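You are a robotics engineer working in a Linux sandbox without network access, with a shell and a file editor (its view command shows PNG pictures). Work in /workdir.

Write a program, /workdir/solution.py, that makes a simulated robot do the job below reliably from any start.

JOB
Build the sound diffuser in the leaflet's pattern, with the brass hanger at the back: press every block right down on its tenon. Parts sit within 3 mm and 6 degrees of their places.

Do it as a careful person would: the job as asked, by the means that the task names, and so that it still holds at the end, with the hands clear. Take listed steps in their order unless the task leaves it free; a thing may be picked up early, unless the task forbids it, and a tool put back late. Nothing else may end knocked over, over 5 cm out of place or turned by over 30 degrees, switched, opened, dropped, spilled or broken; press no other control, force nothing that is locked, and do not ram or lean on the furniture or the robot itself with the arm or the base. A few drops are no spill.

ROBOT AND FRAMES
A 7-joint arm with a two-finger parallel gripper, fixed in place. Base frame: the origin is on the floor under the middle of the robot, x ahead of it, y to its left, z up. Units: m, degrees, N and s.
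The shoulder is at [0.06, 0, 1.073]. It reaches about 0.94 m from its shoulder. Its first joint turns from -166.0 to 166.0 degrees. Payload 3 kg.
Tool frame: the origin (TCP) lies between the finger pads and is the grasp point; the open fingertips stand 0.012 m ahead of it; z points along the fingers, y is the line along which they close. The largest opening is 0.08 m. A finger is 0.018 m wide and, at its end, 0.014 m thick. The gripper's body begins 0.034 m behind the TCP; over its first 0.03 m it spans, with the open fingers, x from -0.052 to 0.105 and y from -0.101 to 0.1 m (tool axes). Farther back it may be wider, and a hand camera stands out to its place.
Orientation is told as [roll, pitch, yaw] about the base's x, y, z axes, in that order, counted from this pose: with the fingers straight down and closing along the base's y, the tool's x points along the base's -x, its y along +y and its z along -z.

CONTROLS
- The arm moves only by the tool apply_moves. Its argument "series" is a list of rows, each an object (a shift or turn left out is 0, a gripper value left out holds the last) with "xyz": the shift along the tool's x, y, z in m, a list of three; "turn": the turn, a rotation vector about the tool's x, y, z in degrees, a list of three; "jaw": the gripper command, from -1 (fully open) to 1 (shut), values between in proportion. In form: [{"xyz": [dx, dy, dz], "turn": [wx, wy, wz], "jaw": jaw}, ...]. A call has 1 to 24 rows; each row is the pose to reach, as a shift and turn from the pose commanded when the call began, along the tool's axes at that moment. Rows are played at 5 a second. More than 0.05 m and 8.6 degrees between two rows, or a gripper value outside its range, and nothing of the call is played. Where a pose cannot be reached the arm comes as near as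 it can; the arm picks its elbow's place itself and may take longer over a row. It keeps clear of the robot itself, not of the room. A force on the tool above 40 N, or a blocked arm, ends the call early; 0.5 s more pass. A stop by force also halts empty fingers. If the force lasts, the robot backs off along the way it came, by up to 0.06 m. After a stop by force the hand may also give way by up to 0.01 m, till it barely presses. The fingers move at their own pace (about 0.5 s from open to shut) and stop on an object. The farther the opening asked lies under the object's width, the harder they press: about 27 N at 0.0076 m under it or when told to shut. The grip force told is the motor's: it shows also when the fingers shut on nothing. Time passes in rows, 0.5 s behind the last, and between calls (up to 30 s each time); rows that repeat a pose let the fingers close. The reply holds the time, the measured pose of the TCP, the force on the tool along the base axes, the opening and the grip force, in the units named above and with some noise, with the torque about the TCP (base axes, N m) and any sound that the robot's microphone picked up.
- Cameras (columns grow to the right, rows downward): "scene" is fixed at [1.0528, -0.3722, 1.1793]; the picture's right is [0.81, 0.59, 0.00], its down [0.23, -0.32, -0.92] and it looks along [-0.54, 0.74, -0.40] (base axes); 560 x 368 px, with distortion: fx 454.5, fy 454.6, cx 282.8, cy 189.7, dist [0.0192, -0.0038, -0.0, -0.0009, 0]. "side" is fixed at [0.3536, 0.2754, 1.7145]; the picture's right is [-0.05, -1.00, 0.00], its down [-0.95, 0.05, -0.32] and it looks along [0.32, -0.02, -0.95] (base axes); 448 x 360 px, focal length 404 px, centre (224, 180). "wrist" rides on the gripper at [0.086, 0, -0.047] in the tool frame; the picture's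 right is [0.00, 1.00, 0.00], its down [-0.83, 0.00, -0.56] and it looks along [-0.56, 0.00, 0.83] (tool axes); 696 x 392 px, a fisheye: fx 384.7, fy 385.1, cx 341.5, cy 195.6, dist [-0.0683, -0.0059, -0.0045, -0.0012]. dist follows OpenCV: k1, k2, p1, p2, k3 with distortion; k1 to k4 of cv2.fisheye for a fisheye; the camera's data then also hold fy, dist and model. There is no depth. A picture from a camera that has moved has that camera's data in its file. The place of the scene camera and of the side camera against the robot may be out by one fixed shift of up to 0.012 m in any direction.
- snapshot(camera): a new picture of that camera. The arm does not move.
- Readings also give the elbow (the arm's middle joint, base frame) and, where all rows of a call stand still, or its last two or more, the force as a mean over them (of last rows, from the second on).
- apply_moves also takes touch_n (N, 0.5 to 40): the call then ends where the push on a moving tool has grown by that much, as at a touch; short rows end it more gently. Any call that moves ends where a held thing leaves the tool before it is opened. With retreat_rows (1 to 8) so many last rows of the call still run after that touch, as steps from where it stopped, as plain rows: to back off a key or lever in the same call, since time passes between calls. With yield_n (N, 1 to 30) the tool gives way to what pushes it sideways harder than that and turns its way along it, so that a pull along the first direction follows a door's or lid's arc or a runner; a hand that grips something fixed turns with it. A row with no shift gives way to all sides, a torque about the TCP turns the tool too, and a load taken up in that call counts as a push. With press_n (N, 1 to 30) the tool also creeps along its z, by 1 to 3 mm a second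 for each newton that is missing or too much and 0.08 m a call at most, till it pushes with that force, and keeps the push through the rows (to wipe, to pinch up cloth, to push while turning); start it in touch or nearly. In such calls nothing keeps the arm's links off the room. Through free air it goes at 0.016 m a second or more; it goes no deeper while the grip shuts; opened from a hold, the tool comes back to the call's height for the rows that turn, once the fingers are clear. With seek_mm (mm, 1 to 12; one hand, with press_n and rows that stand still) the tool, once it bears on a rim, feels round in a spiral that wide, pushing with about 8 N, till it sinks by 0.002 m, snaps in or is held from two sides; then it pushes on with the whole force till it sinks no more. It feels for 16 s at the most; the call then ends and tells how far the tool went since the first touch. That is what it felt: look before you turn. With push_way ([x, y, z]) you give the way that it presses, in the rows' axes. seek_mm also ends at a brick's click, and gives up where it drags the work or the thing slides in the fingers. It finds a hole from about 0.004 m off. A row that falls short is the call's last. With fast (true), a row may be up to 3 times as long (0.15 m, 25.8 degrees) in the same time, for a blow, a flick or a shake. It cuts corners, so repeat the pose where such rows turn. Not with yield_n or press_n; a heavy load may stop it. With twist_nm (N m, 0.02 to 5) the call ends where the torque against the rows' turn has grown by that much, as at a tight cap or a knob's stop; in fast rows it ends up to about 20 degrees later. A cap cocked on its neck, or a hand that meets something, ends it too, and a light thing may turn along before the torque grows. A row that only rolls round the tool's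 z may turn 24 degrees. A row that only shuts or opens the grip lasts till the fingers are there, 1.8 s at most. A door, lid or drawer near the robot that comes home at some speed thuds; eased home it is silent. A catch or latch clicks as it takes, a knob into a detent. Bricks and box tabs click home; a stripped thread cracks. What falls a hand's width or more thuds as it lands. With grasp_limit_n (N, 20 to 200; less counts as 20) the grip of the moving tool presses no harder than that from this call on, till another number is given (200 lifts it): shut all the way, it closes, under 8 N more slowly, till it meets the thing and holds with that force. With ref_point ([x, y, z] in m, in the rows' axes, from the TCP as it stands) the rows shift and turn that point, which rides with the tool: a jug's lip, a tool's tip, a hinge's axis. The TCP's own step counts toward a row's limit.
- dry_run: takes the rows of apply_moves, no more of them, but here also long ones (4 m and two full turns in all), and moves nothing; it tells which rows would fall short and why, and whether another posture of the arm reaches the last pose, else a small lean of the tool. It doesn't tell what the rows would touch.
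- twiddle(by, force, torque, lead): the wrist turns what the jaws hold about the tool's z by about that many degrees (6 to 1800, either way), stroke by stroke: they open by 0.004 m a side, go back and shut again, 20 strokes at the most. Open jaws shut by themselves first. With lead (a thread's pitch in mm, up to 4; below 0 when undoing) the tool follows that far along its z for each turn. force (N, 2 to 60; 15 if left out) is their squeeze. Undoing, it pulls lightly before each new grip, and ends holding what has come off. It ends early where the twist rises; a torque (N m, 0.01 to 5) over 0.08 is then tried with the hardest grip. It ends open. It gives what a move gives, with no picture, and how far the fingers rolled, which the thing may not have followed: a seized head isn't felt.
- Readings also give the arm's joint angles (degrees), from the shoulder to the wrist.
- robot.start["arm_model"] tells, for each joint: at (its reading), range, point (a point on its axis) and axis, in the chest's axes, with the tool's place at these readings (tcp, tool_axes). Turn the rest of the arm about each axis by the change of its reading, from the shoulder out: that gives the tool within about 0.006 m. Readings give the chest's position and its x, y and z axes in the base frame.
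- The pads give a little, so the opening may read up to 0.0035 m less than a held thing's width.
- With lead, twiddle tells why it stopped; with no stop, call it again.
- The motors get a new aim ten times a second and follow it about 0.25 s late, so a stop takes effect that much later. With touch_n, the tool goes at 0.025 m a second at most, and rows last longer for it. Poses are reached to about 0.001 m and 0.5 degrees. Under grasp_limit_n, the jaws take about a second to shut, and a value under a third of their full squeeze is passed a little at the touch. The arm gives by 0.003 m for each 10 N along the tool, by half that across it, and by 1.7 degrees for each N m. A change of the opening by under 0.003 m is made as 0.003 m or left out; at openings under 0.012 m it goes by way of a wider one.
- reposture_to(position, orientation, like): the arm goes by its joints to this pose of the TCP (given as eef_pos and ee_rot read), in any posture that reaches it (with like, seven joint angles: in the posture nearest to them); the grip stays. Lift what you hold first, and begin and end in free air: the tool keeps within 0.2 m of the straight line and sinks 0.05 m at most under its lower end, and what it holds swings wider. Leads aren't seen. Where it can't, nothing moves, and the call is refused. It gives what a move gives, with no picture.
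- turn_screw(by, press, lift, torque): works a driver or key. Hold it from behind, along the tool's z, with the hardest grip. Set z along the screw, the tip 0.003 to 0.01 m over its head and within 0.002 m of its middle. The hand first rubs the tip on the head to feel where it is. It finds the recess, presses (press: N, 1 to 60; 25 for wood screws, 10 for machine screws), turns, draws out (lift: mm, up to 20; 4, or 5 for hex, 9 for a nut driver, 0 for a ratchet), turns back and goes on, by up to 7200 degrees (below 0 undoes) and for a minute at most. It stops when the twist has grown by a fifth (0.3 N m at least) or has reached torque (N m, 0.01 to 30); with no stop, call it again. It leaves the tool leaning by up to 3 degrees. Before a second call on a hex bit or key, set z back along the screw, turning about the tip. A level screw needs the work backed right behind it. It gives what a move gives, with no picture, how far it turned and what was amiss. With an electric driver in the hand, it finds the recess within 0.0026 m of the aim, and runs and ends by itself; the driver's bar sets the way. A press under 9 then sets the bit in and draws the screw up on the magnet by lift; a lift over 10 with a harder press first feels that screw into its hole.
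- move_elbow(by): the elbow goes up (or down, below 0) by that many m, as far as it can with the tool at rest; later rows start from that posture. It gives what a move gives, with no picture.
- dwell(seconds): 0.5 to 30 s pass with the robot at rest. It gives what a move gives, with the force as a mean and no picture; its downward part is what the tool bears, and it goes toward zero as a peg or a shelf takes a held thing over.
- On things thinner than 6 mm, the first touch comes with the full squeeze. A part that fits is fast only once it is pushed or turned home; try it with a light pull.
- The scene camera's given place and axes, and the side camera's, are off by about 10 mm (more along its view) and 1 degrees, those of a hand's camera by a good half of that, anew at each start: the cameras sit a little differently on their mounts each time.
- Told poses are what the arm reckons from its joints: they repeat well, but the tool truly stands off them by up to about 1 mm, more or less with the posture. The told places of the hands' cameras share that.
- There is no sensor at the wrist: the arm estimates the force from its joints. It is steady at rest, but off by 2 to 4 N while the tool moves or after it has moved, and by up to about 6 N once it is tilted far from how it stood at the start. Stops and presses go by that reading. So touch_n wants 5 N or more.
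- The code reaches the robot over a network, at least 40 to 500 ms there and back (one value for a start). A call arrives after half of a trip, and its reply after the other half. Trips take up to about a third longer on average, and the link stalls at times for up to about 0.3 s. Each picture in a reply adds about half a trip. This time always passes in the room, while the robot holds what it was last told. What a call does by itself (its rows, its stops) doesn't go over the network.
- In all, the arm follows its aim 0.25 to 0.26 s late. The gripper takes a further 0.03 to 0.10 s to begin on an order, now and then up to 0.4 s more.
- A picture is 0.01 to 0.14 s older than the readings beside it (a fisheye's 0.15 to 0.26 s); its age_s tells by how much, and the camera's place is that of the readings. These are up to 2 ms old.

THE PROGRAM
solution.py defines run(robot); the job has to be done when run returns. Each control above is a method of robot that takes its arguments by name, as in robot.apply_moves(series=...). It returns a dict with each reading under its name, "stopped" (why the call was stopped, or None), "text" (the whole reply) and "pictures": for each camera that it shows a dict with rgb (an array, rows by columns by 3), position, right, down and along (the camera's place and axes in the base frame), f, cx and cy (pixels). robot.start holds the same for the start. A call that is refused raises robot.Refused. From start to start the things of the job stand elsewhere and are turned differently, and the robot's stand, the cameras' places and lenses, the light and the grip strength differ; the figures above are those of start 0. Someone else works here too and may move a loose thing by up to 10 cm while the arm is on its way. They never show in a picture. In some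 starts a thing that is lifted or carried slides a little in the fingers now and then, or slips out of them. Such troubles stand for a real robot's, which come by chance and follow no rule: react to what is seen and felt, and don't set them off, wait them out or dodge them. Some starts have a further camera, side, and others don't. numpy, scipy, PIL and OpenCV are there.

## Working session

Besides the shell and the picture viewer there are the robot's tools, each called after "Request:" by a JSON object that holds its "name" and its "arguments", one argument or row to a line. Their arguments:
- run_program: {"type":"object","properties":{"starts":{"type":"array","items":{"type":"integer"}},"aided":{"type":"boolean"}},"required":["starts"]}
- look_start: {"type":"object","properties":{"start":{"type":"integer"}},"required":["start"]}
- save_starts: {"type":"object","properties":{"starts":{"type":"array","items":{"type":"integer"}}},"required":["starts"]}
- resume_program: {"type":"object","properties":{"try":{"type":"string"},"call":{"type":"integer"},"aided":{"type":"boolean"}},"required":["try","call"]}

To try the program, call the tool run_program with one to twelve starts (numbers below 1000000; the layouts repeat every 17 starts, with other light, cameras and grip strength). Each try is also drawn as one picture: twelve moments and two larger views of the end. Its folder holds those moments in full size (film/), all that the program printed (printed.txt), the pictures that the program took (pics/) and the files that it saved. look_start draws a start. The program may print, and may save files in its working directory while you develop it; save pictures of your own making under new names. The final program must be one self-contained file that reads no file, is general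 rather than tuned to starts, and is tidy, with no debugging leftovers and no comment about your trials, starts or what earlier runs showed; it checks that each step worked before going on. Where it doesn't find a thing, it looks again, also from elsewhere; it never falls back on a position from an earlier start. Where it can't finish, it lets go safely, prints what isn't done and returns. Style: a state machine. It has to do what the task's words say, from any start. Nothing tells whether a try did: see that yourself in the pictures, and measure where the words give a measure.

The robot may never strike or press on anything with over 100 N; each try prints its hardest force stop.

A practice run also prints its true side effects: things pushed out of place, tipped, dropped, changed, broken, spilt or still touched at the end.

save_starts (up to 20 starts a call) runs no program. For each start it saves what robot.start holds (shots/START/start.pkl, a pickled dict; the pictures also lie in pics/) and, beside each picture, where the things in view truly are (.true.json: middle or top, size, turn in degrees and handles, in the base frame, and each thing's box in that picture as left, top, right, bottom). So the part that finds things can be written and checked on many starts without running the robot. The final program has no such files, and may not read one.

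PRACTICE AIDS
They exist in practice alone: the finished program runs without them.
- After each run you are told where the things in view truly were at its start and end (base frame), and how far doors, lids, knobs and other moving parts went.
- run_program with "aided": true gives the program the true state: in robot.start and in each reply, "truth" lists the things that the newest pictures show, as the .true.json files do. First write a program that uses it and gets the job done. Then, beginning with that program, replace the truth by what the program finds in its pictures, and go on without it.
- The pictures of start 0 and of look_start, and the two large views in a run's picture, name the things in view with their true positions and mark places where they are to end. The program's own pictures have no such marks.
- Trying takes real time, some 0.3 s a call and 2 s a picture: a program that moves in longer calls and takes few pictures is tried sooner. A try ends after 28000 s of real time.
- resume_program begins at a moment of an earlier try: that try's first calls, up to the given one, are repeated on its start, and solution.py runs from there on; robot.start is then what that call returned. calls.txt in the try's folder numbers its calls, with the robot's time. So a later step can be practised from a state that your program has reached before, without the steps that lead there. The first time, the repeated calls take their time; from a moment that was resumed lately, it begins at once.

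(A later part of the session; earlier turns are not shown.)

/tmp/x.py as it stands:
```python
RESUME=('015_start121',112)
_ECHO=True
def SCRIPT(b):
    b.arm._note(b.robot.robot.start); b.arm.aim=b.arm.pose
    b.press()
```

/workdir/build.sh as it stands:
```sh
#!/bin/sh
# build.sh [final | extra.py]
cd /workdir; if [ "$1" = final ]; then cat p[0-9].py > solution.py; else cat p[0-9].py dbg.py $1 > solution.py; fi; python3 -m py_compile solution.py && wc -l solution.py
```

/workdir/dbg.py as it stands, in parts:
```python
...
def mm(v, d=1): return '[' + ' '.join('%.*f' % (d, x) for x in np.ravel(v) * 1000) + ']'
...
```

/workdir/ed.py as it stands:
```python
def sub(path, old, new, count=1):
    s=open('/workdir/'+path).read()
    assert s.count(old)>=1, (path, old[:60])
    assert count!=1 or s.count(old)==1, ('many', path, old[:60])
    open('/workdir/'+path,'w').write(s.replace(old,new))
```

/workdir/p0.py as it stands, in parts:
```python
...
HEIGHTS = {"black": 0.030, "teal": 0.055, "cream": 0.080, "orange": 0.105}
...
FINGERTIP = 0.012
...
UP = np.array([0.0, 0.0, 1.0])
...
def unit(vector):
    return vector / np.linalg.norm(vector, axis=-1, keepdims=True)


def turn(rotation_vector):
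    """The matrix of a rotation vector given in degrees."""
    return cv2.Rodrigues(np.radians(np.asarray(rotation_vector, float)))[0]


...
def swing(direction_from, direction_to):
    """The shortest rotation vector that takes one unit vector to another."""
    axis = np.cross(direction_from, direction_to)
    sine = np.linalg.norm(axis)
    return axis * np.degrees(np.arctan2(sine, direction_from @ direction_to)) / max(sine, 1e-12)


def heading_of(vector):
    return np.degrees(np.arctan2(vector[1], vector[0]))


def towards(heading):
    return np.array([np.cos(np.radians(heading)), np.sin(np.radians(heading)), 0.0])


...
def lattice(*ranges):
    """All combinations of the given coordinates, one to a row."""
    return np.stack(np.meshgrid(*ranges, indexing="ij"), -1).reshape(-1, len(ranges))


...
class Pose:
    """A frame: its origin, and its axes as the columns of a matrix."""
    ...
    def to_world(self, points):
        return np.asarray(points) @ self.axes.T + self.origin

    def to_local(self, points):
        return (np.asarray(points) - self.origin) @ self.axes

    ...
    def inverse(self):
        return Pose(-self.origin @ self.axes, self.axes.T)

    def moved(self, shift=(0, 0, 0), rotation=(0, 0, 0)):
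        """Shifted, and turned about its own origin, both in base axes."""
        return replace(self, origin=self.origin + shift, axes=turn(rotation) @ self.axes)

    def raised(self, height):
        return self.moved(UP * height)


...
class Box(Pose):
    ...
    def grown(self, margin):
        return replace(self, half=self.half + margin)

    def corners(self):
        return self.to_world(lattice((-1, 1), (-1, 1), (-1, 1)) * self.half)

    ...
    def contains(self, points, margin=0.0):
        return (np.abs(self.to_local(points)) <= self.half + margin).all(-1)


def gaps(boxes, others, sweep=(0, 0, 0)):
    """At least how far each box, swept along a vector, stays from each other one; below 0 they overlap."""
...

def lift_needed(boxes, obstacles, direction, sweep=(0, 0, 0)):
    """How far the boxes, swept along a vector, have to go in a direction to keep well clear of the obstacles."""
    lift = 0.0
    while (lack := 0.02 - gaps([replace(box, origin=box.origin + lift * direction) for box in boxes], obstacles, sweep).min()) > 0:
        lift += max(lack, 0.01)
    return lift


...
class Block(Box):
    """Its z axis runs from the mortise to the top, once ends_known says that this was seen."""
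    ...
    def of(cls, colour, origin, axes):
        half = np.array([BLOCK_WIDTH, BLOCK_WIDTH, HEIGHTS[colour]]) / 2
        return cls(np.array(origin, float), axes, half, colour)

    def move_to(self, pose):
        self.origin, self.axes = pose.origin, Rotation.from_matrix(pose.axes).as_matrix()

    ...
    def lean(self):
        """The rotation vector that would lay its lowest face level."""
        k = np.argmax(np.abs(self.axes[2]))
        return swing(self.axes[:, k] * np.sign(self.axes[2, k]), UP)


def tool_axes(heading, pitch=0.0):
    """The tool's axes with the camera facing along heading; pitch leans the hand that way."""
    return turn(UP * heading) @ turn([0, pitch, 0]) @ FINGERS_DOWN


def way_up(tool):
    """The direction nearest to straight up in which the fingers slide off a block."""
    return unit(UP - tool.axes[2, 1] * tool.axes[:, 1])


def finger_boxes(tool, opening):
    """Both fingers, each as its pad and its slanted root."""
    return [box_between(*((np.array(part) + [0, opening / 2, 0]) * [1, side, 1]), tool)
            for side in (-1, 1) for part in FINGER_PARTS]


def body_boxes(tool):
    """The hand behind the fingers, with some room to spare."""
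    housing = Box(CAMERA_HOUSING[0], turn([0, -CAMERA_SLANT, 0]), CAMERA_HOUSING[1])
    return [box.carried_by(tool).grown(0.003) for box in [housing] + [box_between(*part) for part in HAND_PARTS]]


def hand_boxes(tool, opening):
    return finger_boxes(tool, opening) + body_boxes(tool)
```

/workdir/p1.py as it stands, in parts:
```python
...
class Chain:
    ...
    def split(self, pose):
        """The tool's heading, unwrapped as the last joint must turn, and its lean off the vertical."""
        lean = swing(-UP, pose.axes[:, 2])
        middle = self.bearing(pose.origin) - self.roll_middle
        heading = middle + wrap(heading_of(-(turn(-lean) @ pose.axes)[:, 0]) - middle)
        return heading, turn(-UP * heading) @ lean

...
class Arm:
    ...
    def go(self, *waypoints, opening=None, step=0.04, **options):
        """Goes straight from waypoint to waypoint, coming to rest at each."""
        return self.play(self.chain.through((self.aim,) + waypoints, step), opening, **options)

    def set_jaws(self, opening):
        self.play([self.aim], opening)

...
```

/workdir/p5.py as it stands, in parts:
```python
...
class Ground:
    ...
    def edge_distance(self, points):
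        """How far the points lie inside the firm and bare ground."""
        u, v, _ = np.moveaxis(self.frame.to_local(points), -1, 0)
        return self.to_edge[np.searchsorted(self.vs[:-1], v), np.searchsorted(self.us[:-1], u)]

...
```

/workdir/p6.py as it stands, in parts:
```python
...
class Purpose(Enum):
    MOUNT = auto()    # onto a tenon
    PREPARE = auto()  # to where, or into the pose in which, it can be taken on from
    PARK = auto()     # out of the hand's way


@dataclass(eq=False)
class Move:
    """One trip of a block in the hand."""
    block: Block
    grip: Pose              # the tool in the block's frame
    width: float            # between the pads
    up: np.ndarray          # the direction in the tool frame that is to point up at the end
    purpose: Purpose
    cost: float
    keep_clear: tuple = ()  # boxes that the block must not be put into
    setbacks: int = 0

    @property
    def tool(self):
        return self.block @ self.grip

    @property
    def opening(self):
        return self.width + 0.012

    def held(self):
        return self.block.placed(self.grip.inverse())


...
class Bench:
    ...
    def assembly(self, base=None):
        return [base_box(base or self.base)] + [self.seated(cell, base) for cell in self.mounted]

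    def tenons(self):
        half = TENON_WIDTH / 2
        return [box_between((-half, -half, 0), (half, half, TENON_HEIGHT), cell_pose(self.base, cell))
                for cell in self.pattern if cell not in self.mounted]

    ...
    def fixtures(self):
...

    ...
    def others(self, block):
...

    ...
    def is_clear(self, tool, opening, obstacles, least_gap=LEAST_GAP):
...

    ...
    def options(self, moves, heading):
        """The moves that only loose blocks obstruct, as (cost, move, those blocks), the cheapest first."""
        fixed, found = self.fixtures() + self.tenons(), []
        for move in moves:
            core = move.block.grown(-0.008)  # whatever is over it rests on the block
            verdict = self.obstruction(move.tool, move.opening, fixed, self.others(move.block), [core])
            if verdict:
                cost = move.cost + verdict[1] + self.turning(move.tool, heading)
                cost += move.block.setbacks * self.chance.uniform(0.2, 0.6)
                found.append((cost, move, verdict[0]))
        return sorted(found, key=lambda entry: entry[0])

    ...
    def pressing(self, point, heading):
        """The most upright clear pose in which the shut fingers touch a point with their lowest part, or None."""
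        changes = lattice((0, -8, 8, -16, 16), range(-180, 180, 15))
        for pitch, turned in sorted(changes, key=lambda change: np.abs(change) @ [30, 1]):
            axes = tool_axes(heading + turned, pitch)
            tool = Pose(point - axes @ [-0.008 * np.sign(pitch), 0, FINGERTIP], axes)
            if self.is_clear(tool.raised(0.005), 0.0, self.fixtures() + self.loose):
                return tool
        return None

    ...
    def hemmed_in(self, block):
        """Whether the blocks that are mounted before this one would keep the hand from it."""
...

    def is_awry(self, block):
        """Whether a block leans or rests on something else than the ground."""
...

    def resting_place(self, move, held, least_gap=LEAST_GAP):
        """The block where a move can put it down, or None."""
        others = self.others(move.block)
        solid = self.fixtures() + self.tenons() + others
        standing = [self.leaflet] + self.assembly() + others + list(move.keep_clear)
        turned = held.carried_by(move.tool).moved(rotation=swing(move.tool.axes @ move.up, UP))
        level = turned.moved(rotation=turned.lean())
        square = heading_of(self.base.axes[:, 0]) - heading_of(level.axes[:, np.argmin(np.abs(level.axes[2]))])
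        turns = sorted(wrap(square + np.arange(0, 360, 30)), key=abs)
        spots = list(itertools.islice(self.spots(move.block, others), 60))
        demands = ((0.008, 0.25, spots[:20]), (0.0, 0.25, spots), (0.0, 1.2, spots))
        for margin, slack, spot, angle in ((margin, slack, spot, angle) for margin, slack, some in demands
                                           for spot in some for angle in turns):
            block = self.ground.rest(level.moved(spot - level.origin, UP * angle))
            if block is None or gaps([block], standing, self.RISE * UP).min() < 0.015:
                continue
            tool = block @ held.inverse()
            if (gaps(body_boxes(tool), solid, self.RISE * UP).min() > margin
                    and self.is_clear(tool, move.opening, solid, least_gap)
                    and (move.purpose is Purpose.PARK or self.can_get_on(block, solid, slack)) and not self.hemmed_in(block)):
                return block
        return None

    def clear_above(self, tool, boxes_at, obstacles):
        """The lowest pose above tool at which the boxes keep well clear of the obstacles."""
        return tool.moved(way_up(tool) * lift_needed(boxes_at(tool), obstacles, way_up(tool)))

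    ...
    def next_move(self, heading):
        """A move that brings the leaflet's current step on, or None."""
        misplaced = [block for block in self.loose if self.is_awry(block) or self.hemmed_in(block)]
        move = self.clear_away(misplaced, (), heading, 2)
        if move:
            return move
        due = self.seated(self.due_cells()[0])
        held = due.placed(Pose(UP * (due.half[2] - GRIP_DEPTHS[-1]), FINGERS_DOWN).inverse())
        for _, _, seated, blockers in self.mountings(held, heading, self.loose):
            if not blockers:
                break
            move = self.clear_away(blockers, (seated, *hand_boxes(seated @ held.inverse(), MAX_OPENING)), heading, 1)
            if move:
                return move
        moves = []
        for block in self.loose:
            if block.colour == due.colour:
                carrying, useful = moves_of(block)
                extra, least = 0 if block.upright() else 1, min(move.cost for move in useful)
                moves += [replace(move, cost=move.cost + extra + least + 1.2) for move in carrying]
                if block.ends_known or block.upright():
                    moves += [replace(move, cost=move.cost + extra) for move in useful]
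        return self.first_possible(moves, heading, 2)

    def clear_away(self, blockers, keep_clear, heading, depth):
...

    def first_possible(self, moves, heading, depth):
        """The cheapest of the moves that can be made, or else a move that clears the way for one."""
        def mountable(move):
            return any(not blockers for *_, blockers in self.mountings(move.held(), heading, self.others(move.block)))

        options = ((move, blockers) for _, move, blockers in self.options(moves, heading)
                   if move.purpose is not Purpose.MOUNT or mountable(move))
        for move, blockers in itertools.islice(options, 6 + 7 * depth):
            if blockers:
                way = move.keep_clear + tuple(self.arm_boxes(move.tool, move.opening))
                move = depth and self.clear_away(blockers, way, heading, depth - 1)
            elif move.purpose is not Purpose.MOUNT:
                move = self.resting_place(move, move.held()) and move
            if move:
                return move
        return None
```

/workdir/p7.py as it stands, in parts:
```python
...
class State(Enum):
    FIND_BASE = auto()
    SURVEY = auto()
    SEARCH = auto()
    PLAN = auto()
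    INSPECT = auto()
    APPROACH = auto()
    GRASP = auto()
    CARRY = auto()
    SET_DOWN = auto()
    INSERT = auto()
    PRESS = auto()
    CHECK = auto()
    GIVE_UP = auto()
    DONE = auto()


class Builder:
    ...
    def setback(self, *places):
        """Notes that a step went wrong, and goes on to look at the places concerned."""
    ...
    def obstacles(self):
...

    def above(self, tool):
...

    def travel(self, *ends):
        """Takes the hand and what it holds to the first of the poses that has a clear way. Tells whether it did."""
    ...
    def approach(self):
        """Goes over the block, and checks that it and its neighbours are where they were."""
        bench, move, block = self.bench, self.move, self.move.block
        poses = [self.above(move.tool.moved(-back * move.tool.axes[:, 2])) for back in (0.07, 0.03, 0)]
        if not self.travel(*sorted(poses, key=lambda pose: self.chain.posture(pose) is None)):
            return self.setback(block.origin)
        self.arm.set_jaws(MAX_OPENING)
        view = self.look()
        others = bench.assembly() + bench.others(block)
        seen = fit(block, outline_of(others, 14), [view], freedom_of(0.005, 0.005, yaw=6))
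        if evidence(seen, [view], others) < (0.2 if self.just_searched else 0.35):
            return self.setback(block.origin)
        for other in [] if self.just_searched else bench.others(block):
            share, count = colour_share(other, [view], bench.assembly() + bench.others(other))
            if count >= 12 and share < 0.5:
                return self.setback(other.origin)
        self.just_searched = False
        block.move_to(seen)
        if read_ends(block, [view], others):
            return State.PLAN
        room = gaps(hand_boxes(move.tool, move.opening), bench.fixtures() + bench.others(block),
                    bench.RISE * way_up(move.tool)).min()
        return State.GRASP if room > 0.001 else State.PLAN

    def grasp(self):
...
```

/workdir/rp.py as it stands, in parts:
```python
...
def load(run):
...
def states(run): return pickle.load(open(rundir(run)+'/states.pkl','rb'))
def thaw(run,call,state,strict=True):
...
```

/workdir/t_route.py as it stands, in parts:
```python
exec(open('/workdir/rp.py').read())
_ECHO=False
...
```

```bash
cd /workdir && export OMP_NUM_THREADS=1 && python3 - <<'E'
from ed import sub
sub('p0.py','''def way_up(tool):''','''def fingertips_at(point, heading, pitch):
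    """The pose in which the shut fingers have their lowest part at a point."""
    axes = tool_axes(heading, pitch)
    return Pose(point - axes @ [-0.008 * np.sign(pitch), 0, FINGERTIP], axes)


def way_up(tool):''')
sub('p6.py','''            axes = tool_axes(heading + turned, pitch)
            tool = Pose(point - axes @ [-0.008 * np.sign(pitch), 0, FINGERTIP], axes)
''','''            tool = fingertips_at(point, heading + turned, pitch)
''')
sub('p6.py','''    PARK = auto()     # out of the hand's way
''','''    PARK = auto()     # out of the hand's way
    SHOVE = auto()    # along the ground, to where it can be taken up
''')
sub('p6.py','''    """One trip of a block in the hand."""
''','''    """One trip of a block."""
''')
sub('p6.py','''    up: np.ndarray          # the direction in the tool frame that is to point up at the end
''','''    aim: np.ndarray         # in the tool frame: the direction that is to point up at the end, or the shove
''')
sub('p6.py','''    keep_clear: tuple = ()  # boxes that the block must not be put into
''','''    keep_clear: tuple = ()  # boxes that the block must not be put into
    path: tuple = ()        # boxes that a shove passes through
''')
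sub('p6.py','''        return self.width + 0.012
''','''        return self.width and self.width + 0.012
''')
sub('p6.py','move.tool.axes @ move.up, UP','move.tool.axes @ move.aim, UP')
sub('p6.py','self.others(move.block), [core])','self.others(move.block), (core,) + move.path)')
sub('p6.py','''    def clear_above(self''','''    def shoves(self, block):
        """The moves in which the shut fingers push a lying block to where it is no longer hemmed in."""
        fixed, moves = self.fixtures() + self.tenons(), []
        for k, side in itertools.product(np.argsort(np.abs(block.axes[2]))[:2], (-1, 1)):
            way = towards(heading_of(side * block.axes[:, k]))
            free = (distance for distance in np.arange(0.02, 0.17, 0.015)
                    if self.ground.edge_distance(block.corners() + distance * way).min() > 0.025
                    and gaps([block.grown(-0.003)], fixed, distance * way).min() > 0
                    and not self.hemmed_in(block.moved((distance - 0.01) * way)))
            distance = next(free, None)
            for quarter, pitch in itertools.product((0, 90, 180, 270), (0, -20, 20, -40, 40)) if distance else ():
                tool = fingertips_at(block.origin - block.half[k] * way + 0.004 * UP, heading_of(way) + quarter, pitch)
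                tool = tool.moved(-way * lift_needed(finger_boxes(tool, 0), [block], -way, self.RISE * UP, 0.004))
                stations = [tool.moved(share * (distance + 0.004) * way) for share in np.linspace(0, 1, 6)]
                if (gaps(body_boxes(tool), [block], 0.01 * way).min() > 0
                        and all(self.is_clear(station, 0, fixed) for station in stations)):
                    path = [box for station in stations for box in hand_boxes(station, 0) + [block.moved(station.origin - tool.origin)]]
                    moves.append(Move(block, block.inverse() @ tool, 0.0, tool.to_local(stations[-1].origin),
                                      Purpose.SHOVE, 5 * distance + abs(pitch) / 100, path=tuple(path)))
        return moves

    def clear_above(self''')
sub('p6.py','''        move = self.clear_away(misplaced, (), heading, 2)
        if move:''','''        move = self.clear_away(misplaced, (), heading, 2) or self.first_possible(
            [move for block in misplaced if not self.is_awry(block) for move in self.shoves(block)], heading, 2)
        if move:''')
sub('p6.py','way = move.keep_clear + tuple(','way = move.keep_clear + move.path + tuple(')
sub('p6.py','elif move.purpose is not Purpose.MOUNT:\n                move = self.resting','elif move.purpose in (Purpose.PREPARE, Purpose.PARK):\n                move = self.resting')
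sub('p0.py','''def lift_needed(boxes, obstacles, direction, sweep=(0, 0, 0)):
    """How far the boxes, swept along a vector, have to go in a direction to keep well clear of the obstacles."""
    lift = 0.0
    while (lack := 0.02 - gaps([replace(box, origin=box.origin + lift * direction) for box in boxes], obstacles, sweep).min()) > 0:
        lift += max(lack, 0.01)
    return lift
''','''def lift_needed(boxes, obstacles, direction, sweep=(0, 0, 0), clearance=0.02):
    """How far the boxes, swept along a vector, have to go in a direction to keep clear of the obstacles."""
    lift = 0.0
    while True:
        lifted = [replace(box, origin=box.origin + lift * direction) for box in boxes]
        lack = clearance - gaps(lifted, obstacles, sweep).min()
        if lack <= 0:
            return lift
        lift += max(lack, clearance / 2)
''')
sub('p7.py','''    GRASP = auto()
''','''    SHOVE = auto()
    GRASP = auto()
''')
sub('p7.py','''        return State.GRASP if room > 0.001 else State.PLAN
''','''        if room < 0.001:
            return State.PLAN
        return State.SHOVE if move.purpose is Purpose.SHOVE else State.GRASP

    def shove(self):
        move, arm = self.move, self.arm
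        end = move.tool.moved(move.tool.axes @ move.aim)
        arm.set_jaws(0.0)
        if self.travel(self.above(move.tool)) and arm.go(move.tool, touch_n=self.GUARD):
            arm.go(end, step=0.005, touch_n=self.GUARD)
            shift = arm.aim.origin - move.tool.origin
            arm.go(arm.aim.moved(-0.006 * unit(move.tool.axes @ move.aim)))
            move.block.move_to(move.block.moved(shift))
        return self.setback(move.block.origin)
''')
E
cat > t_shove.py <<'E'
exec(open('/workdir/rp.py').read())
_ECHO=False
b=thaw(sys.argv[1],10**6,'plan'); B=b.bench
rng=np.random.default_rng(int(sys.argv[2])); n=0; res={}
order=lambda c:[x for x in B.pattern if B.pattern[x]==c]
for it in range(int(sys.argv[3])):
    col=rng.choice(['teal','cream','cream','orange','orange']); k=rng.integers(0,4)
    B.mounted=[x for c in HEIGHTS if HEIGHTS[c]<HEIGHTS[col] for x in order(c)]+[order(col)[i] for i in rng.permutation(4)[:k]]
    while True:
        u,v=rng.uniform(-.26,.26),rng.uniform(-.17,.2); h=rng.uniform(0,360)
        blk=Block.of(col,B.base.to_world([u,v,0]),B.base.axes@turn(UP*h)@turn([0,90,0])); blk.ends_known=True
        on=B.ground.mat.contains(np.r_[blk.origin[:2],B.ground.table_top])
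        blk=blk.raised((B.ground.mat_top if on else B.ground.table_top)+.0225-blk.origin[2])
        if gaps([blk],[B.leaflet]+B.assembly()).min()>0 and B.ground.edge_distance(blk.origin)>.005 and (on or gaps([blk],[B.ground.mat])[0,0]>0): break
    B.loose=[blk]; t=time.time(); m=B.next_move(0.); t=time.time()-t
    key=m.purpose.name if m else 'NONE'; res[key]=res.get(key,0)+1
    if key in('NONE','SHOVE'): print(key,col,k,'u%d v%d h%d'%(u*1e3,v*1e3,h%180),'hem',B.hemmed_in(blk),'%.1fs'%t, m and ('p%d shift%s'%(b.chain.split(m.tool)[1][1],mm(B.base.axes.T@m.tool.axes@m.aim,0))) or '')
print(res)
E
sed -n 1,12p dev.py; ./build.sh; (python3 t_shove.py 018_start206 1 150 > /tmp/s1.txt 2>&1 & python3 t_shove.py 018_start204 2 150 > /tmp/s2.txt 2>&1; wait); cat /tmp/s1.txt /tmp/s2.txt
```

```text
import pickle,json,glob,os,sys,time
for _p in sorted(glob.glob('/workdir/p[0-9].py')): exec(compile(open(_p).read(),_p,'exec'),globals())
np.set_printoptions(precision=4,suppress=True,linewidth=170)
def survey(n,run='006'):
    f=glob.glob(f'/workdir/runs/*_start{n}/survey.pkl')[0]
    d=pickle.load(open(f,'rb')); cam=Camera()
    views=[View(p,cam,Pose(o,a),op) for p,o,a,op in d['rec']]
    c=f'/tmp/cal{n}.pkl'
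    if not os.path.exists(c):
        base,miss=calibrate(cam,Pose(*d['base']),views); pickle.dump((base.origin,base.axes,cam.mount.origin,cam.mount.axes,cam.cast),open(c,'wb'))
    a,b,c,e,cam.cast=pickle.load(open(c,'rb')); cam.mount=Pose(c,e)
    return d['start'],cam,views,Pose(a,b)
2027 solution.py
SHOVE orange 1 u-125 v112 h71 hem True 1.0s p0 shift[8 23 0]
SHOVE cream 3 u154 v78 h124 hem True 0.4s p0 shift[13 -20 0]
NONE orange 2 u27 v172 h0 hem True 0.3s 
SHOVE cream 3 u167 v-45 h68 hem True 0.7s p20 shift[31 78 -0]
SHOVE orange 1 u-141 v115 h73 hem True 1.0s p40 shift[11 37 0]
SHOVE orange 3 u188 v-9 h98 hem True 0.9s p0 shift[10 -68 0]
SHOVE orange 2 u170 v-62 h85 hem True 0.9s p0 shift[-3 -39 -0]
NONE orange 1 u-141 v194 h145 hem True 0.2s 
SHOVE orange 3 u-138 v-20 h99 hem True 1.0s p39 shift[-20 127 -0]
SHOVE cream 2 u221 v129 h155 hem True 2.6s p-19 shift[-16 -36 -0]
SHOVE cream 2 u220 v123 h7 hem True 1.1s p-20 shift[3 -24 0]
NONE cream 3 u142 v97 h106 hem True 0.5s 
SHOVE orange 3 u-151 v18 h115 hem True 0.4s p39 shift[-23 49 0]
{'PREPARE': 131, 'PARK': 6, 'SHOVE': 10, 'NONE': 3}
SHOVE orange 0 u181 v68 h146 hem True 7.7s p-20 shift[-22 -32 0]
SHOVE cream 2 u-134 v-113 h140 hem True 0.3s p0 shift[-19 15 0]
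NONE orange 1 u215 v102 h137 hem True 10.4s 
NONE orange 0 u171 v186 h5 hem True 3.5s 
NONE cream 1 u241 v195 h88 hem True 5.7s 
NONE teal 0 u82 v175 h127 hem True 0.5s 
NONE cream 1 u216 v170 h173 hem True 5.0s 
NONE teal 2 u198 v170 h91 hem True 9.4s 
SHOVE orange 3 u-154 v-87 h109 hem True 0.7s p0 shift[13 -37 0]
NONE orange 3 u254 v102 h46 hem True 7.6s 
NONE cream 2 u155 v199 h13 hem True 0.2s 
NONE orange 3 u199 v55 h155 hem True 8.8s 
NONE cream 0 u205 v117 h168 hem True 9.2s 
NONE orange 2 u-162 v-3 h127 hem True 0.3s 
NONE teal 3 u256 v194 h75 hem True 10.1s 
NONE cream 1 u46 v179 h17 hem True 0.2s 
NONE cream 1 u205 v114 h7 hem True 7.8s 
NONE orange 0 u250 v97 h152 hem True 13.1s 
NONE cream 0 u174 v106 h6 hem True 7.7s 
NONE teal 0 u69 v183 h114 hem True 0.6s 
NONE orange 2 u-157 v126 h1 hem True 0.9s 
NONE orange 3 u142 v199 h4 hem True 1.9s 
NONE cream 2 u253 v197 h98 hem True 4.0s 
NONE cream 1 u250 v187 h150 hem True 3.1s 
NONE cream 3 u210 v183 h144 hem True 1.9s 
NONE teal 3 u133 v176 h76 hem True 3.0s 
NONE cream 0 u189 v74 h150 hem True 10.7s 
NONE teal 2 u21 v169 h146 hem True 0.2s 
{'PREPARE': 115, 'SHOVE': 3, 'PARK': 7, 'NONE': 25}
```

```bash
cd /workdir && export OMP_NUM_THREADS=1 && python3 - <<'E'
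import re
s=open('p6.py').read()
a=s.index('    def shoves(self, block):'); b=s.index('    def clear_above(self')
s=s[:a]+'''    def freeing_distance(self, block, way, lever):
        """How far a block has to be pushed to be no longer hemmed in, or None where that can't be done."""
        fixed = self.fixtures() + self.tenons()
        for distance in np.arange(0.02, 0.07 if lever else 0.26, 0.015):
            pushed = block.pushed(way, lever, distance)
            if self.ground.edge_distance(pushed.origin) < 0.045 or gaps([pushed.grown(-0.003)], fixed).min() < 0:
                return None
            if not self.hemmed_in(block.pushed(way, lever, distance - 0.01)):
                return distance
        return None

    def shoves(self, block):
        """The moves in which the shut fingers push or turn a lying block to where it can be taken up."""
        fixed, moves = self.fixtures() + self.tenons(), []
        for (k, other), side in itertools.product(itertools.permutations(np.argsort(np.abs(block.axes[2]))[:2]), (-1, 1)):
            heading, most = heading_of(side * block.axes[:, k]), block.half[other] - 0.018
            way = towards(heading)
            for lever in (0, -most, most) if most > 0.02 else (0,):
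                distance = self.freeing_distance(block, way, lever)
                spot = block.origin - block.half[k] * way + towards(heading - 90) * lever * 1.4 + 0.004 * UP
                for quarter, pitch in lattice((0, 90, 180, 270), (0, -20, 20, -40, 40)) if distance else ():
                    tool = fingertips_at(spot, heading + quarter, pitch)
                    tool = tool.moved(-way * lift_needed(finger_boxes(tool, 0), [block], -way, self.RISE * UP, 0.004))
                    steps = np.linspace(0, distance + 0.004, 6)
                    if (gaps(body_boxes(tool), [block], 0.01 * way).min() > 0
                            and all(self.is_clear(tool.moved(step * way), 0, fixed) for step in steps)):
                        path = [box for step in steps
                                for box in hand_boxes(tool.moved(step * way), 0) + [block.pushed(way, lever, step)]]
                        moves.append(Move(block, block.inverse() @ tool, 0.0, steps[-1] * way @ tool.axes, Purpose.SHOVE,
                                          5 * distance + abs(pitch) / 100 + 0.3 * bool(lever), path=tuple(path)))
        return moves

'''+s[b:]
open('p6.py','w').write(s)
from ed import sub
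sub('p0.py','''        return swing(self.axes[:, k] * np.sign(self.axes[2, k]), UP)
''','''        return swing(self.axes[:, k] * np.sign(self.axes[2, k]), UP)

    def pushed(self, way, lever, distance):
        """About where a lying block gets to when pushed this far, by lever to the right of its middle."""
        spread = (self.half[1:] ** 2).sum() / 3
        return self.moved(way * distance * spread / (spread + lever ** 2),
                          UP * np.degrees(distance * lever / (spread + lever ** 2)))
''')
sub('p7.py','''            shift = arm.aim.origin - move.tool.origin
            arm.go(arm.aim.moved(-0.006 * unit(move.tool.axes @ move.aim)))
            move.block.move_to(move.block.moved(shift))
        return self.setback(move.block.origin)
''','''            arm.go(arm.aim.moved(-0.006 * unit(end.origin - move.tool.origin)))
            move.block.move_to(move.path[-1])
        return self.setback(move.block.origin)
''')
E
(python3 t_shove.py 018_start206 1 150 > /tmp/s1.txt 2>&1 & python3 t_shove.py 018_start204 2 150 > /tmp/s2.txt 2>&1; wait); cat /tmp/s1.txt /tmp/s2.txt
```

```text
SHOVE orange 1 u-125 v112 h71 hem True 1.3s p0 shift[8 23 -0]
SHOVE cream 3 u154 v78 h124 hem True 0.9s p0 shift[13 -20 0]
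NONE orange 2 u27 v172 h0 hem True 0.5s 
SHOVE cream 3 u167 v-45 h68 hem True 1.4s p20 shift[31 78 0]
SHOVE orange 1 u-141 v115 h73 hem True 1.4s p0 shift[23 -7 -0]
SHOVE orange 3 u188 v-9 h98 hem True 2.1s p0 shift[10 -68 0]
SHOVE orange 2 u170 v-62 h85 hem True 1.7s p0 shift[-3 -39 0]
NONE orange 1 u-141 v194 h145 hem True 0.8s 
SHOVE orange 3 u-138 v-20 h99 hem True 1.9s p39 shift[-20 127 -0]
SHOVE cream 2 u221 v129 h155 hem True 6.8s p-19 shift[-16 -36 -0]
SHOVE cream 2 u220 v123 h7 hem True 0.5s p-20 shift[3 -24 0]
NONE cream 3 u142 v97 h106 hem True 1.4s 
SHOVE orange 3 u-151 v18 h115 hem True 0.8s p39 shift[-23 49 0]
{'PREPARE': 131, 'PARK': 6, 'SHOVE': 10, 'NONE': 3}
SHOVE orange 0 u181 v68 h146 hem True 13.9s p-20 shift[-22 -32 0]
SHOVE cream 2 u-134 v-113 h140 hem True 0.7s p0 shift[-19 15 0]
NONE orange 1 u215 v102 h137 hem True 21.4s 
NONE orange 0 u171 v186 h5 hem True 8.0s 
NONE cream 1 u241 v195 h88 hem True 16.5s 
NONE teal 0 u82 v175 h127 hem True 0.6s 
NONE cream 1 u216 v170 h173 hem True 12.5s 
NONE teal 2 u198 v170 h91 hem True 17.4s 
SHOVE orange 3 u-154 v-87 h109 hem True 1.1s p0 shift[13 -37 0]
NONE orange 3 u254 v102 h46 hem True 16.0s 
NONE cream 2 u155 v199 h13 hem True 0.8s 
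SHOVE orange 3 u199 v55 h155 hem True 14.7s p-20 shift[-16 -36 0]
NONE cream 0 u205 v117 h168 hem True 20.2s 
SHOVE orange 2 u-162 v-3 h127 hem True 0.8s p-20 shift[19 15 0]
NONE teal 3 u256 v194 h75 hem True 16.6s 
NONE cream 1 u46 v179 h17 hem True 0.3s 
NONE cream 1 u205 v114 h7 hem True 16.8s 
NONE orange 0 u250 v97 h152 hem True 21.8s 
SHOVE cream 0 u174 v106 h6 hem True 13.1s p-40 shift[-4 39 -0]
NONE teal 0 u69 v183 h114 hem True 0.6s 
SHOVE orange 2 u-157 v126 h1 hem True 1.5s p-20 shift[1 -39 0]
NONE orange 3 u142 v199 h4 hem True 0.2s 
NONE cream 2 u253 v197 h98 hem True 16.4s 
NONE cream 1 u250 v187 h150 hem True 8.2s 
NONE cream 3 u210 v183 h144 hem True 5.9s 
NONE teal 3 u133 v176 h76 hem True 3.1s 
NONE cream 0 u189 v74 h150 hem True 14.7s 
NONE teal 2 u21 v169 h146 hem True 0.2s 
{'PREPARE': 115, 'SHOVE': 7, 'PARK': 7, 'NONE': 21}
```

```bash
cd /workdir && export OMP_NUM_THREADS=1 && python3 - <<'E'
from ed import sub
sub('p6.py','''        misplaced = [block for block in self.loose if self.is_awry(block) or self.hemmed_in(block)]
        move = self.clear_away(misplaced, (), heading, 2) or self.first_possible(
            [move for block in misplaced if not self.is_awry(block) for move in self.shoves(block)], heading, 2)
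        if move:''','''        hemmed = [block for block in self.loose if self.hemmed_in(block)]
        misplaced = [block for block in self.loose if block in hemmed or self.is_awry(block)]
        move = self.clear_away(misplaced, (), heading, 2)
        move = move or self.first_possible([move for block in hemmed for move in self.shoves(block)], heading, 2)
        if move:''')
sub('p6.py','''spot = block.origin - block.half[k] * way + towards(heading - 90) * lever * 1.4 + 0.004 * UP''','''spot = block.origin - side * block.half[k] * block.axes[:, k] + 1.4 * lever * towards(heading - 90) + 0.004 * UP''')
E
echo "RESUME=('018_start206',614)" > /tmp/x.py; ./build.sh /tmp/x.py; python3 - <<'E'
import pickle
print([(s[0],s[1]) for s in pickle.load(open('/workdir/runs/018_start206/states.pkl','rb'))][-4:])
E
```

```text
2045 solution.py
[(585, 'plan'), (585, 'search'), (614, 'plan'), (614, 'give_up')]
```

Request:
{"name": "resume_program", "arguments": {
  "try": "runs/018_start206",
  "call": 614
}}

```text
start 206: the program ran to its end; ended at 1171 s after 1 calls; force stops 0; side effects: none; picture: runs/019_start206/film.png
truly, at the start (base frame, m): orange block middle [0.479, 0.585, 0.77], turned -33.0 degrees; teal block middle [0.756, 0.156, 0.775], turned -44.0 degrees; cream block middle [0.409, 0.39, 0.788], turned -48.0 degrees; black block middle [0.684, 0.213, 0.763], turned -60.0 degrees; black block middle [0.754, 0.045, 0.763], turned -47.0 degrees; cream block middle [0.354, 0.445, 0.788], turned -42.0 degrees; orange block middle [0.36, 0.572, 0.77], turned 25.0 degrees; teal block middle [0.757, 0.268, 0.775], turned -41.0 degrees; cream block middle [0.466, 0.446, 0.788], turned -45.0 degrees; black block middle [0.82,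 0.109, 0.763], turned -87.0 degrees; teal block middle [0.282, 0.474, 0.77], turned 68.0 degrees; orange block middle [0.699, 0.1, 0.8], turned -48.0 degrees; teal block middle [0.513, 0.493, 0.77], turned -148.0 degrees; orange block middle [0.644, 0.155, 0.8], turned -47.0 degrees; black block middle [0.812, 0.213, 0.763], turned -42.0 degrees; cream block middle [0.41, 0.482, 0.77], turned 54.0 degrees
truly, at the end (base frame, m): orange block middle [0.479, 0.585, 0.77], turned -30.0 degrees; teal block middle [0.482, 0.329, 0.794], turned -45.0 degrees; cream block middle [0.435, 0.407, 0.77], turned -47.0 degrees; black block middle [0.55, 0.261, 0.781], turned -45.0 degrees; black block middle [0.55, 0.397, 0.781], turned -46.0 degrees; cream block middle [0.584, 0.227, 0.806], turned -45.0 degrees; orange block middle [0.36, 0.572, 0.77], turned 26.0 degrees; teal block middle [0.618, 0.397, 0.794], turned -45.0 degrees; cream block middle [0.516, 0.363, 0.806], turned -45.0 degrees; black block middle [0.686, 0.329, 0.781], turned -135.0 degrees; teal block middle [0.584, 0.295, 0.794], turned -45.0 degrees; orange block middle [0.7, 0.1, 0.8], turned -48.0 degrees; teal block middle [0.652, 0.295, 0.794], turned -45.0 degrees; orange block middle [0.166, 0.549, 0.792], turned -45.0 degrees; black block middle [0.55, 0.329, 0.781], turned -46.0 degrees; cream block middle [0.652, 0.363, 0.806], turned -135.0 degrees
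Stopped, as no block of the next step can be found and taken up. Not mounted: orange at row 1, column 1; cream at row 2, column 2; orange at row 2, column 3; orange at row 3, column 4; orange at row 4, column 2.
mounted 11 setbacks 8 plans 33 calls 1 real 1
```

```bash
cd /workdir && echo "RESUME=('018_start206',614,0)" > /tmp/x.py; ./build.sh /tmp/x.py
```

```text
2045 solution.py
```

Request:
{"name": "resume_program", "arguments": {
  "try": "runs/018_start206",
  "call": 614
}}

```text
start 206: the program ran to its end; ended at 1831 s after 345 calls; force stops 0; side effects: none; picture: runs/020_start206/film.png
truly, at the start (base frame, m): orange block middle [0.479, 0.585, 0.77], turned -33.0 degrees; teal block middle [0.756, 0.156, 0.775], turned -44.0 degrees; cream block middle [0.409, 0.39, 0.788], turned -48.0 degrees; black block middle [0.684, 0.213, 0.763], turned -60.0 degrees; black block middle [0.754, 0.045, 0.763], turned -47.0 degrees; cream block middle [0.354, 0.445, 0.788], turned -42.0 degrees; orange block middle [0.36, 0.572, 0.77], turned 25.0 degrees; teal block middle [0.757, 0.268, 0.775], turned -41.0 degrees; cream block middle [0.466, 0.446, 0.788], turned -45.0 degrees; black block middle [0.82, 0.109, 0.763], turned -87.0 degrees; teal block middle [0.282, 0.474, 0.77], turned 68.0 degrees; orange block middle [0.699, 0.1, 0.8], turned -48.0 degrees; teal block middle [0.513, 0.493, 0.77], turned -148.0 degrees; orange block middle [0.644, 0.155, 0.8], turned -47.0 degrees; black block middle [0.812, 0.213, 0.763], turned -42.0 degrees; cream block middle [0.41, 0.482, 0.77], turned 54.0 degrees
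truly, at the end (base frame, m): orange block middle [0.618, 0.329, 0.819], turned -45.0 degrees; teal block middle [0.482, 0.33, 0.794], turned -45.0 degrees; cream block middle [0.584, 0.363, 0.806], turned -45.0 degrees; black block middle [0.55, 0.262, 0.781], turned -45.0 degrees; black block middle [0.55, 0.397, 0.781], turned -46.0 degrees; cream block middle [0.584, 0.228, 0.806], turned -45.0 degrees; orange block middle [0.618, 0.262, 0.819], turned -135.0 degrees; teal block middle [0.618, 0.397, 0.794], turned -45.0 degrees; cream block middle [0.516, 0.363, 0.806], turned -45.0 degrees; black block middle [0.686, 0.329, 0.781], turned -135.0 degrees; teal block middle [0.584, 0.296, 0.794], turned -45.0 degrees; orange block middle [0.584, 0.431, 0.819], turned -45.0 degrees; teal block middle [0.652, 0.296, 0.794], turned -45.0 degrees; orange block middle [0.516, 0.296, 0.819], turned -45.0 degrees; black block middle [0.55, 0.33, 0.781], turned -46.0 degrees; cream block middle [0.652, 0.363, 0.806], turned -135.0 degrees
The diffuser is built: all 16 blocks are pressed home.
mounted 16 setbacks 14 plans 53 calls 345 real 570
```

```bash
cd /workdir && grep -v "hand \[\|base d" runs/020_start206/log.txt | head -40 | cut -c1-220
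```

```text
PLAN>APPROACH #0 1s q[20 114 -8 54] SHOVE cream_ [-160 -50 5] h-47 p0 cost0.3
APPROACH>SHOVE #4 5s q[-6 112 4 42] 
     call 8 apply_moves {'touch_n': 8.0} z0.7864 F [-0.7 0.7 -0.8] w0.0000 stopped in row 9: touch
    SETBACK 9 at line shove1822
SHOVE>SEARCH #9 5s q[-4 117 5 29] 
SEARCH>PLAN #20 16s q[-17 140 -6 48] lacking [] o[244 -79 35] o_?[-329 14 5] o_[-255 107 5] o[-450 -140 27] c_[-161 -77 5]
PLAN>APPROACH #20 1s q[-17 140 -6 48] SHOVE cream_ [-161 -77 5] h-47 p0 cost0.2
APPROACH>SHOVE #25 7s q[-5 118 3 40] 
    SETBACK 10 at line shove1822
SHOVE>SEARCH #30 6s q[-4 127 4 24] 
SEARCH>PLAN #40 14s q[-12 140 -5 47] lacking [] o[244 -79 35] o_?[-329 14 5] o_[-255 107 5] o[-450 -140 27] c_?[-163 -117 5]
PLAN>INSPECT #40 0s q[-12 140 -5 47] 
INSPECT>PLAN #45 9s q[-5 108 3 63] 
PLAN>APPROACH #45 0s q[-5 108 3 63] PREPARE cream_ [-163 -117 5] h223 p0 cost2.4
APPROACH>GRASP #48 3s q[-4 144 1 32] 
GRASP>CARRY #52 5s q[-2 142 5 14] 
CARRY>SET_DOWN #56 7s q[-20 133 19 26] to None [-190 -90 4]
     call 60 apply_moves {'touch_n': 6} z0.7675 F [-0.3 -0.2 -0.6] w0.0448 stopped in row 4: touch
SET_DOWN>PLAN #62 6s q[-23 134 8 35] 
PLAN>APPROACH #62 0s q[-23 134 8 35] PREPARE cream_ [-190 -90 4] h134 p44 cost1.0
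APPROACH>GRASP #66 4s q[-20 118 -35 65] 
GRASP>CARRY #71 6s q[-19 119 -40 52] 
CARRY>SET_DOWN #75 7s q[18 92 -4 93] to None [-220 -90 22]
     call 79 apply_moves {'touch_n': 6} z0.8112 F [-0.4 -0.4 -1.9] w0.0448 stopped in row 5: touch
SET_DOWN>PLAN #81 6s q[21 92 -4 99] 
PLAN>APPROACH #81 0s q[21 92 -4 99] MOUNT cream [-220 -90 22] h135 p0 cost0.0
APPROACH>GRASP #84 3s q[11 134 -4 34] 
GRASP>CARRY #88 4s q[7 133 -6 23] 
     call 91 apply_moves {} z0.9461 F [-0.9 0.5 -0.4] w0.0000 stopped in row 13: the held thing left the tool; the commanded pose is now the measured one
    SETBACK 11 at line carry1855
CARRY>SEARCH #92 5s q[-7 101 3 58] 
SEARCH>PLAN #102 14s q[0 101 -3 56] lacking [] o[244 -79 35] o_?[-329 14 5] o_[-256 108 5] o[-450 -140 27] c_?[-195 20 5]
PLAN>INSPECT #102 0s q[0 101 -3 56] 
INSPECT>PLAN #104 4s q[-4 132 -32 37] 
PLAN>APPROACH #104 0s q[-4 132 -32 37] PREPARE cream_ [-195 20 5] h-1 p-24 cost1.6
APPROACH>GRASP #107 3s q[-12 126 -38 28] 
GRASP>CARRY #111 5s q[-17 119 -43 17] 
CARRY>SET_DOWN #115 8s q[7 66 3 122] to None [-220 -90 22]
     call 119 apply_moves {'touch_n': 6} z0.8176 F [-2.1 -3.1 -1.7] w0.0448 stopped in row 5: touch
SET_DOWN>PLAN #121 11s q[8 66 3 125] 
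```

```bash
cd /workdir && sed -i 's/arm.go(end, step=0.005, touch_n=self.GUARD)/arm.go(end, step=0.005, touch_n=12)/' p7.py && for d in runs/018* runs/020*; do echo == $d; grep -B1 "SETBACK\|force on the tool" $d/log.txt | grep -v "^--" | sed 's/; the commanded pose.*//' | cut -c1-170; done
```

```text
== runs/018_start200
PLAN>APPROACH #56 1s q[20 122 -11 39] MOUNT black [322 -81 -2] h133 p-11 cost0.3
    SETBACK 1 at line approach1752
PLAN>APPROACH #259 1s q[-0 147 -0 32] PREPARE teal_ [409 90 -4] h195 p-25 cost1.3
    SETBACK 2 at line approach1752
== runs/018_start201
     call 109 apply_moves {} z0.8539 F [0.5 -0.4 0.7] w0.0240 stopped in row 10: the held thing left the tool
    SETBACK 1 at line carry1792
     call 144 apply_moves {} z0.8310 F [0.0 -2.6 0.9] w0.0000 stopped in row 3: the held thing left the tool
    SETBACK 2 at line carry1779
== runs/018_start202
PLAN>APPROACH #249 1s q[-22 113 14 44] PREPARE teal_ [-323 -125 4] h13 p4 cost2.7
    SETBACK 1 at line approach1748
INSERT>PRESS #341 14s q[-9 131 8 27] 
     call 346 apply_moves {'touch_n': 22} z0.8582 F [0.3 2.4 1.3] w0.0001 stopped in row 16: the force on the tool passed its limit at 40 N (the readings are from after t
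INSERT>PRESS #470 16s q[-10 123 8 34] 
     call 475 apply_moves {'touch_n': 22} z0.8834 F [-0.1 0.6 -1.3] w0.0000 stopped in row 17: the force on the tool passed its limit at 40 N (the readings are from after
== runs/018_start203
     call 42 apply_moves {} z0.8307 F [-1.6 -0.5 1.3] w0.0000 stopped in row 3: the held thing left the tool
    SETBACK 1 at line carry1779
     call 313 apply_moves {} z0.8668 F [-0.2 0.4 2.3] w0.0297 stopped in row 11: the held thing left the tool
    SETBACK 2 at line carry1792
INSERT>PRESS #489 15s q[2 140 -2 26] 
     call 494 apply_moves {'touch_n': 22} z0.8837 F [-0.6 -0.4 3.0] w0.0000 stopped in row 16: the force on the tool passed its limit at 40 N (the readings are from after
== runs/018_start204
INSERT>PRESS #453 14s q[13 79 -12 53] 
     call 458 apply_moves {'touch_n': 22} z0.8836 F [-0.6 -0.7 2.2] w0.0000 stopped in row 18: the force on the tool passed its limit at 40 N (the readings are from after
== runs/018_start205
     call 609 apply_moves {} z0.9048 F [1.5 0.1 -0.6] w0.0000 stopped in row 4: the held thing left the tool
    SETBACK 1 at line carry1792
== runs/018_start206
     call 108 apply_moves {} z0.9025 F [0.3 -0.8 -2.8] w0.0000 stopped in row 3: the held thing left the tool
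    SETBACK 1 at line carry1779
     call 169 apply_moves {} z0.8300 F [-1.3 -0.2 -1.9] w0.0000 stopped in row 3: the held thing left the tool
    SETBACK 2 at line carry1779
     call 192 apply_moves {} z0.8626 F [-0.6 -0.8 -2.6] w0.0000 stopped in row 4: the held thing left the tool
    SETBACK 3 at line carry1792
APPROACH>GRASP #239 6s q[-10 84 8 54] 
    SETBACK 4 at line grasp1769
     call 385 apply_moves {} z0.8118 F [-1.7 -1.0 -2.0] w0.0000 stopped in row 3: the held thing left the tool
    SETBACK 5 at line carry1779
     call 473 apply_moves {} z0.8987 F [-1.3 1.7 -3.9] w0.0000 stopped in row 8: the held thing left the tool
    SETBACK 6 at line carry1792
     call 552 apply_moves {} z0.8928 F [-1.4 0.9 0.8] w0.0000 stopped in row 17: the held thing left the tool
    SETBACK 7 at line carry1792
PRESS>PLAN #585 8s q[12 92 -9 51] 
    SETBACK 8 at line plan1716
== runs/018_start207
== runs/018_start208
     call 39 apply_moves {'touch_n': 8.0} z0.7908 F [0.8 -1.1 2.5] w0.0567 stopped in row 4: touch
    SETBACK 1 at line grasp1765
     call 102 apply_moves {} z0.8431 F [0.9 0.9 -2.4] w0.0000 stopped in row 3: the held thing left the tool
    SETBACK 2 at line carry1779
INSERT>PRESS #190 17s q[28 144 -1 19] 
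     call 196 apply_moves {'touch_n': 22} z0.8099 F [-0.7 0.8 1.6] w0.0000 stopped in row 16: the force on the tool passed its limit at 40 N (the readings are from after 
    NO ROUTE
    SETBACK 3 at line carry1792
INSERT>PRESS #383 11s q[-28 138 27 24] 
     call 389 apply_moves {'touch_n': 22} z0.8338 F [-0.4 -0.3 1.6] w0.0000 stopped in row 16: the force on the tool passed its limit at 40 N (the readings are from after
INSERT>PRESS #534 15s q[-7 122 6 34] 
     call 539 apply_moves {'touch_n': 22} z0.8838 F [1.7 0.8 0.9] w0.0000 stopped in row 18: the force on the tool passed its limit at 40 N (the readings are from after t
== runs/018_start209
APPROACH>GRASP #344 5s q[19 72 -16 61] 
    SETBACK 1 at line grasp1769
     call 433 apply_moves {} z0.9199 F [-1.8 1.1 -0.1] w0.0000 stopped in row 4: the held thing left the tool
    SETBACK 2 at line carry1792
== runs/018_start210
APPROACH>GRASP #55 5s q[2 67 -2 61] 
    SETBACK 1 at line grasp1769
== runs/018_start211
== runs/020_start206
     call 8 apply_moves {'touch_n': 8.0} z0.7864 F [-0.7 0.7 -0.8] w0.0000 stopped in row 9: touch
    SETBACK 9 at line shove1822
APPROACH>SHOVE #25 7s q[-5 118 3 40] 
    SETBACK 10 at line shove1822
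     call 91 apply_moves {} z0.9461 F [-0.9 0.5 -0.4] w0.0000 stopped in row 13: the held thing left the tool
    SETBACK 11 at line carry1855
     call 178 apply_moves {} z0.9747 F [-1.4 -0.4 -0.3] w0.0000 stopped in row 19: the held thing left the tool
    SETBACK 12 at line carry1855
     call 276 apply_moves {} z0.8118 F [-2.7 0.1 -0.5] w0.0000 stopped in row 13: the held thing left the tool
    SETBACK 13 at line carry1855
     call 302 apply_moves {} z0.8794 F [-1.7 0.2 -2.4] w0.0000 stopped in row 17: the held thing left the tool
    SETBACK 14 at line carry1855
```

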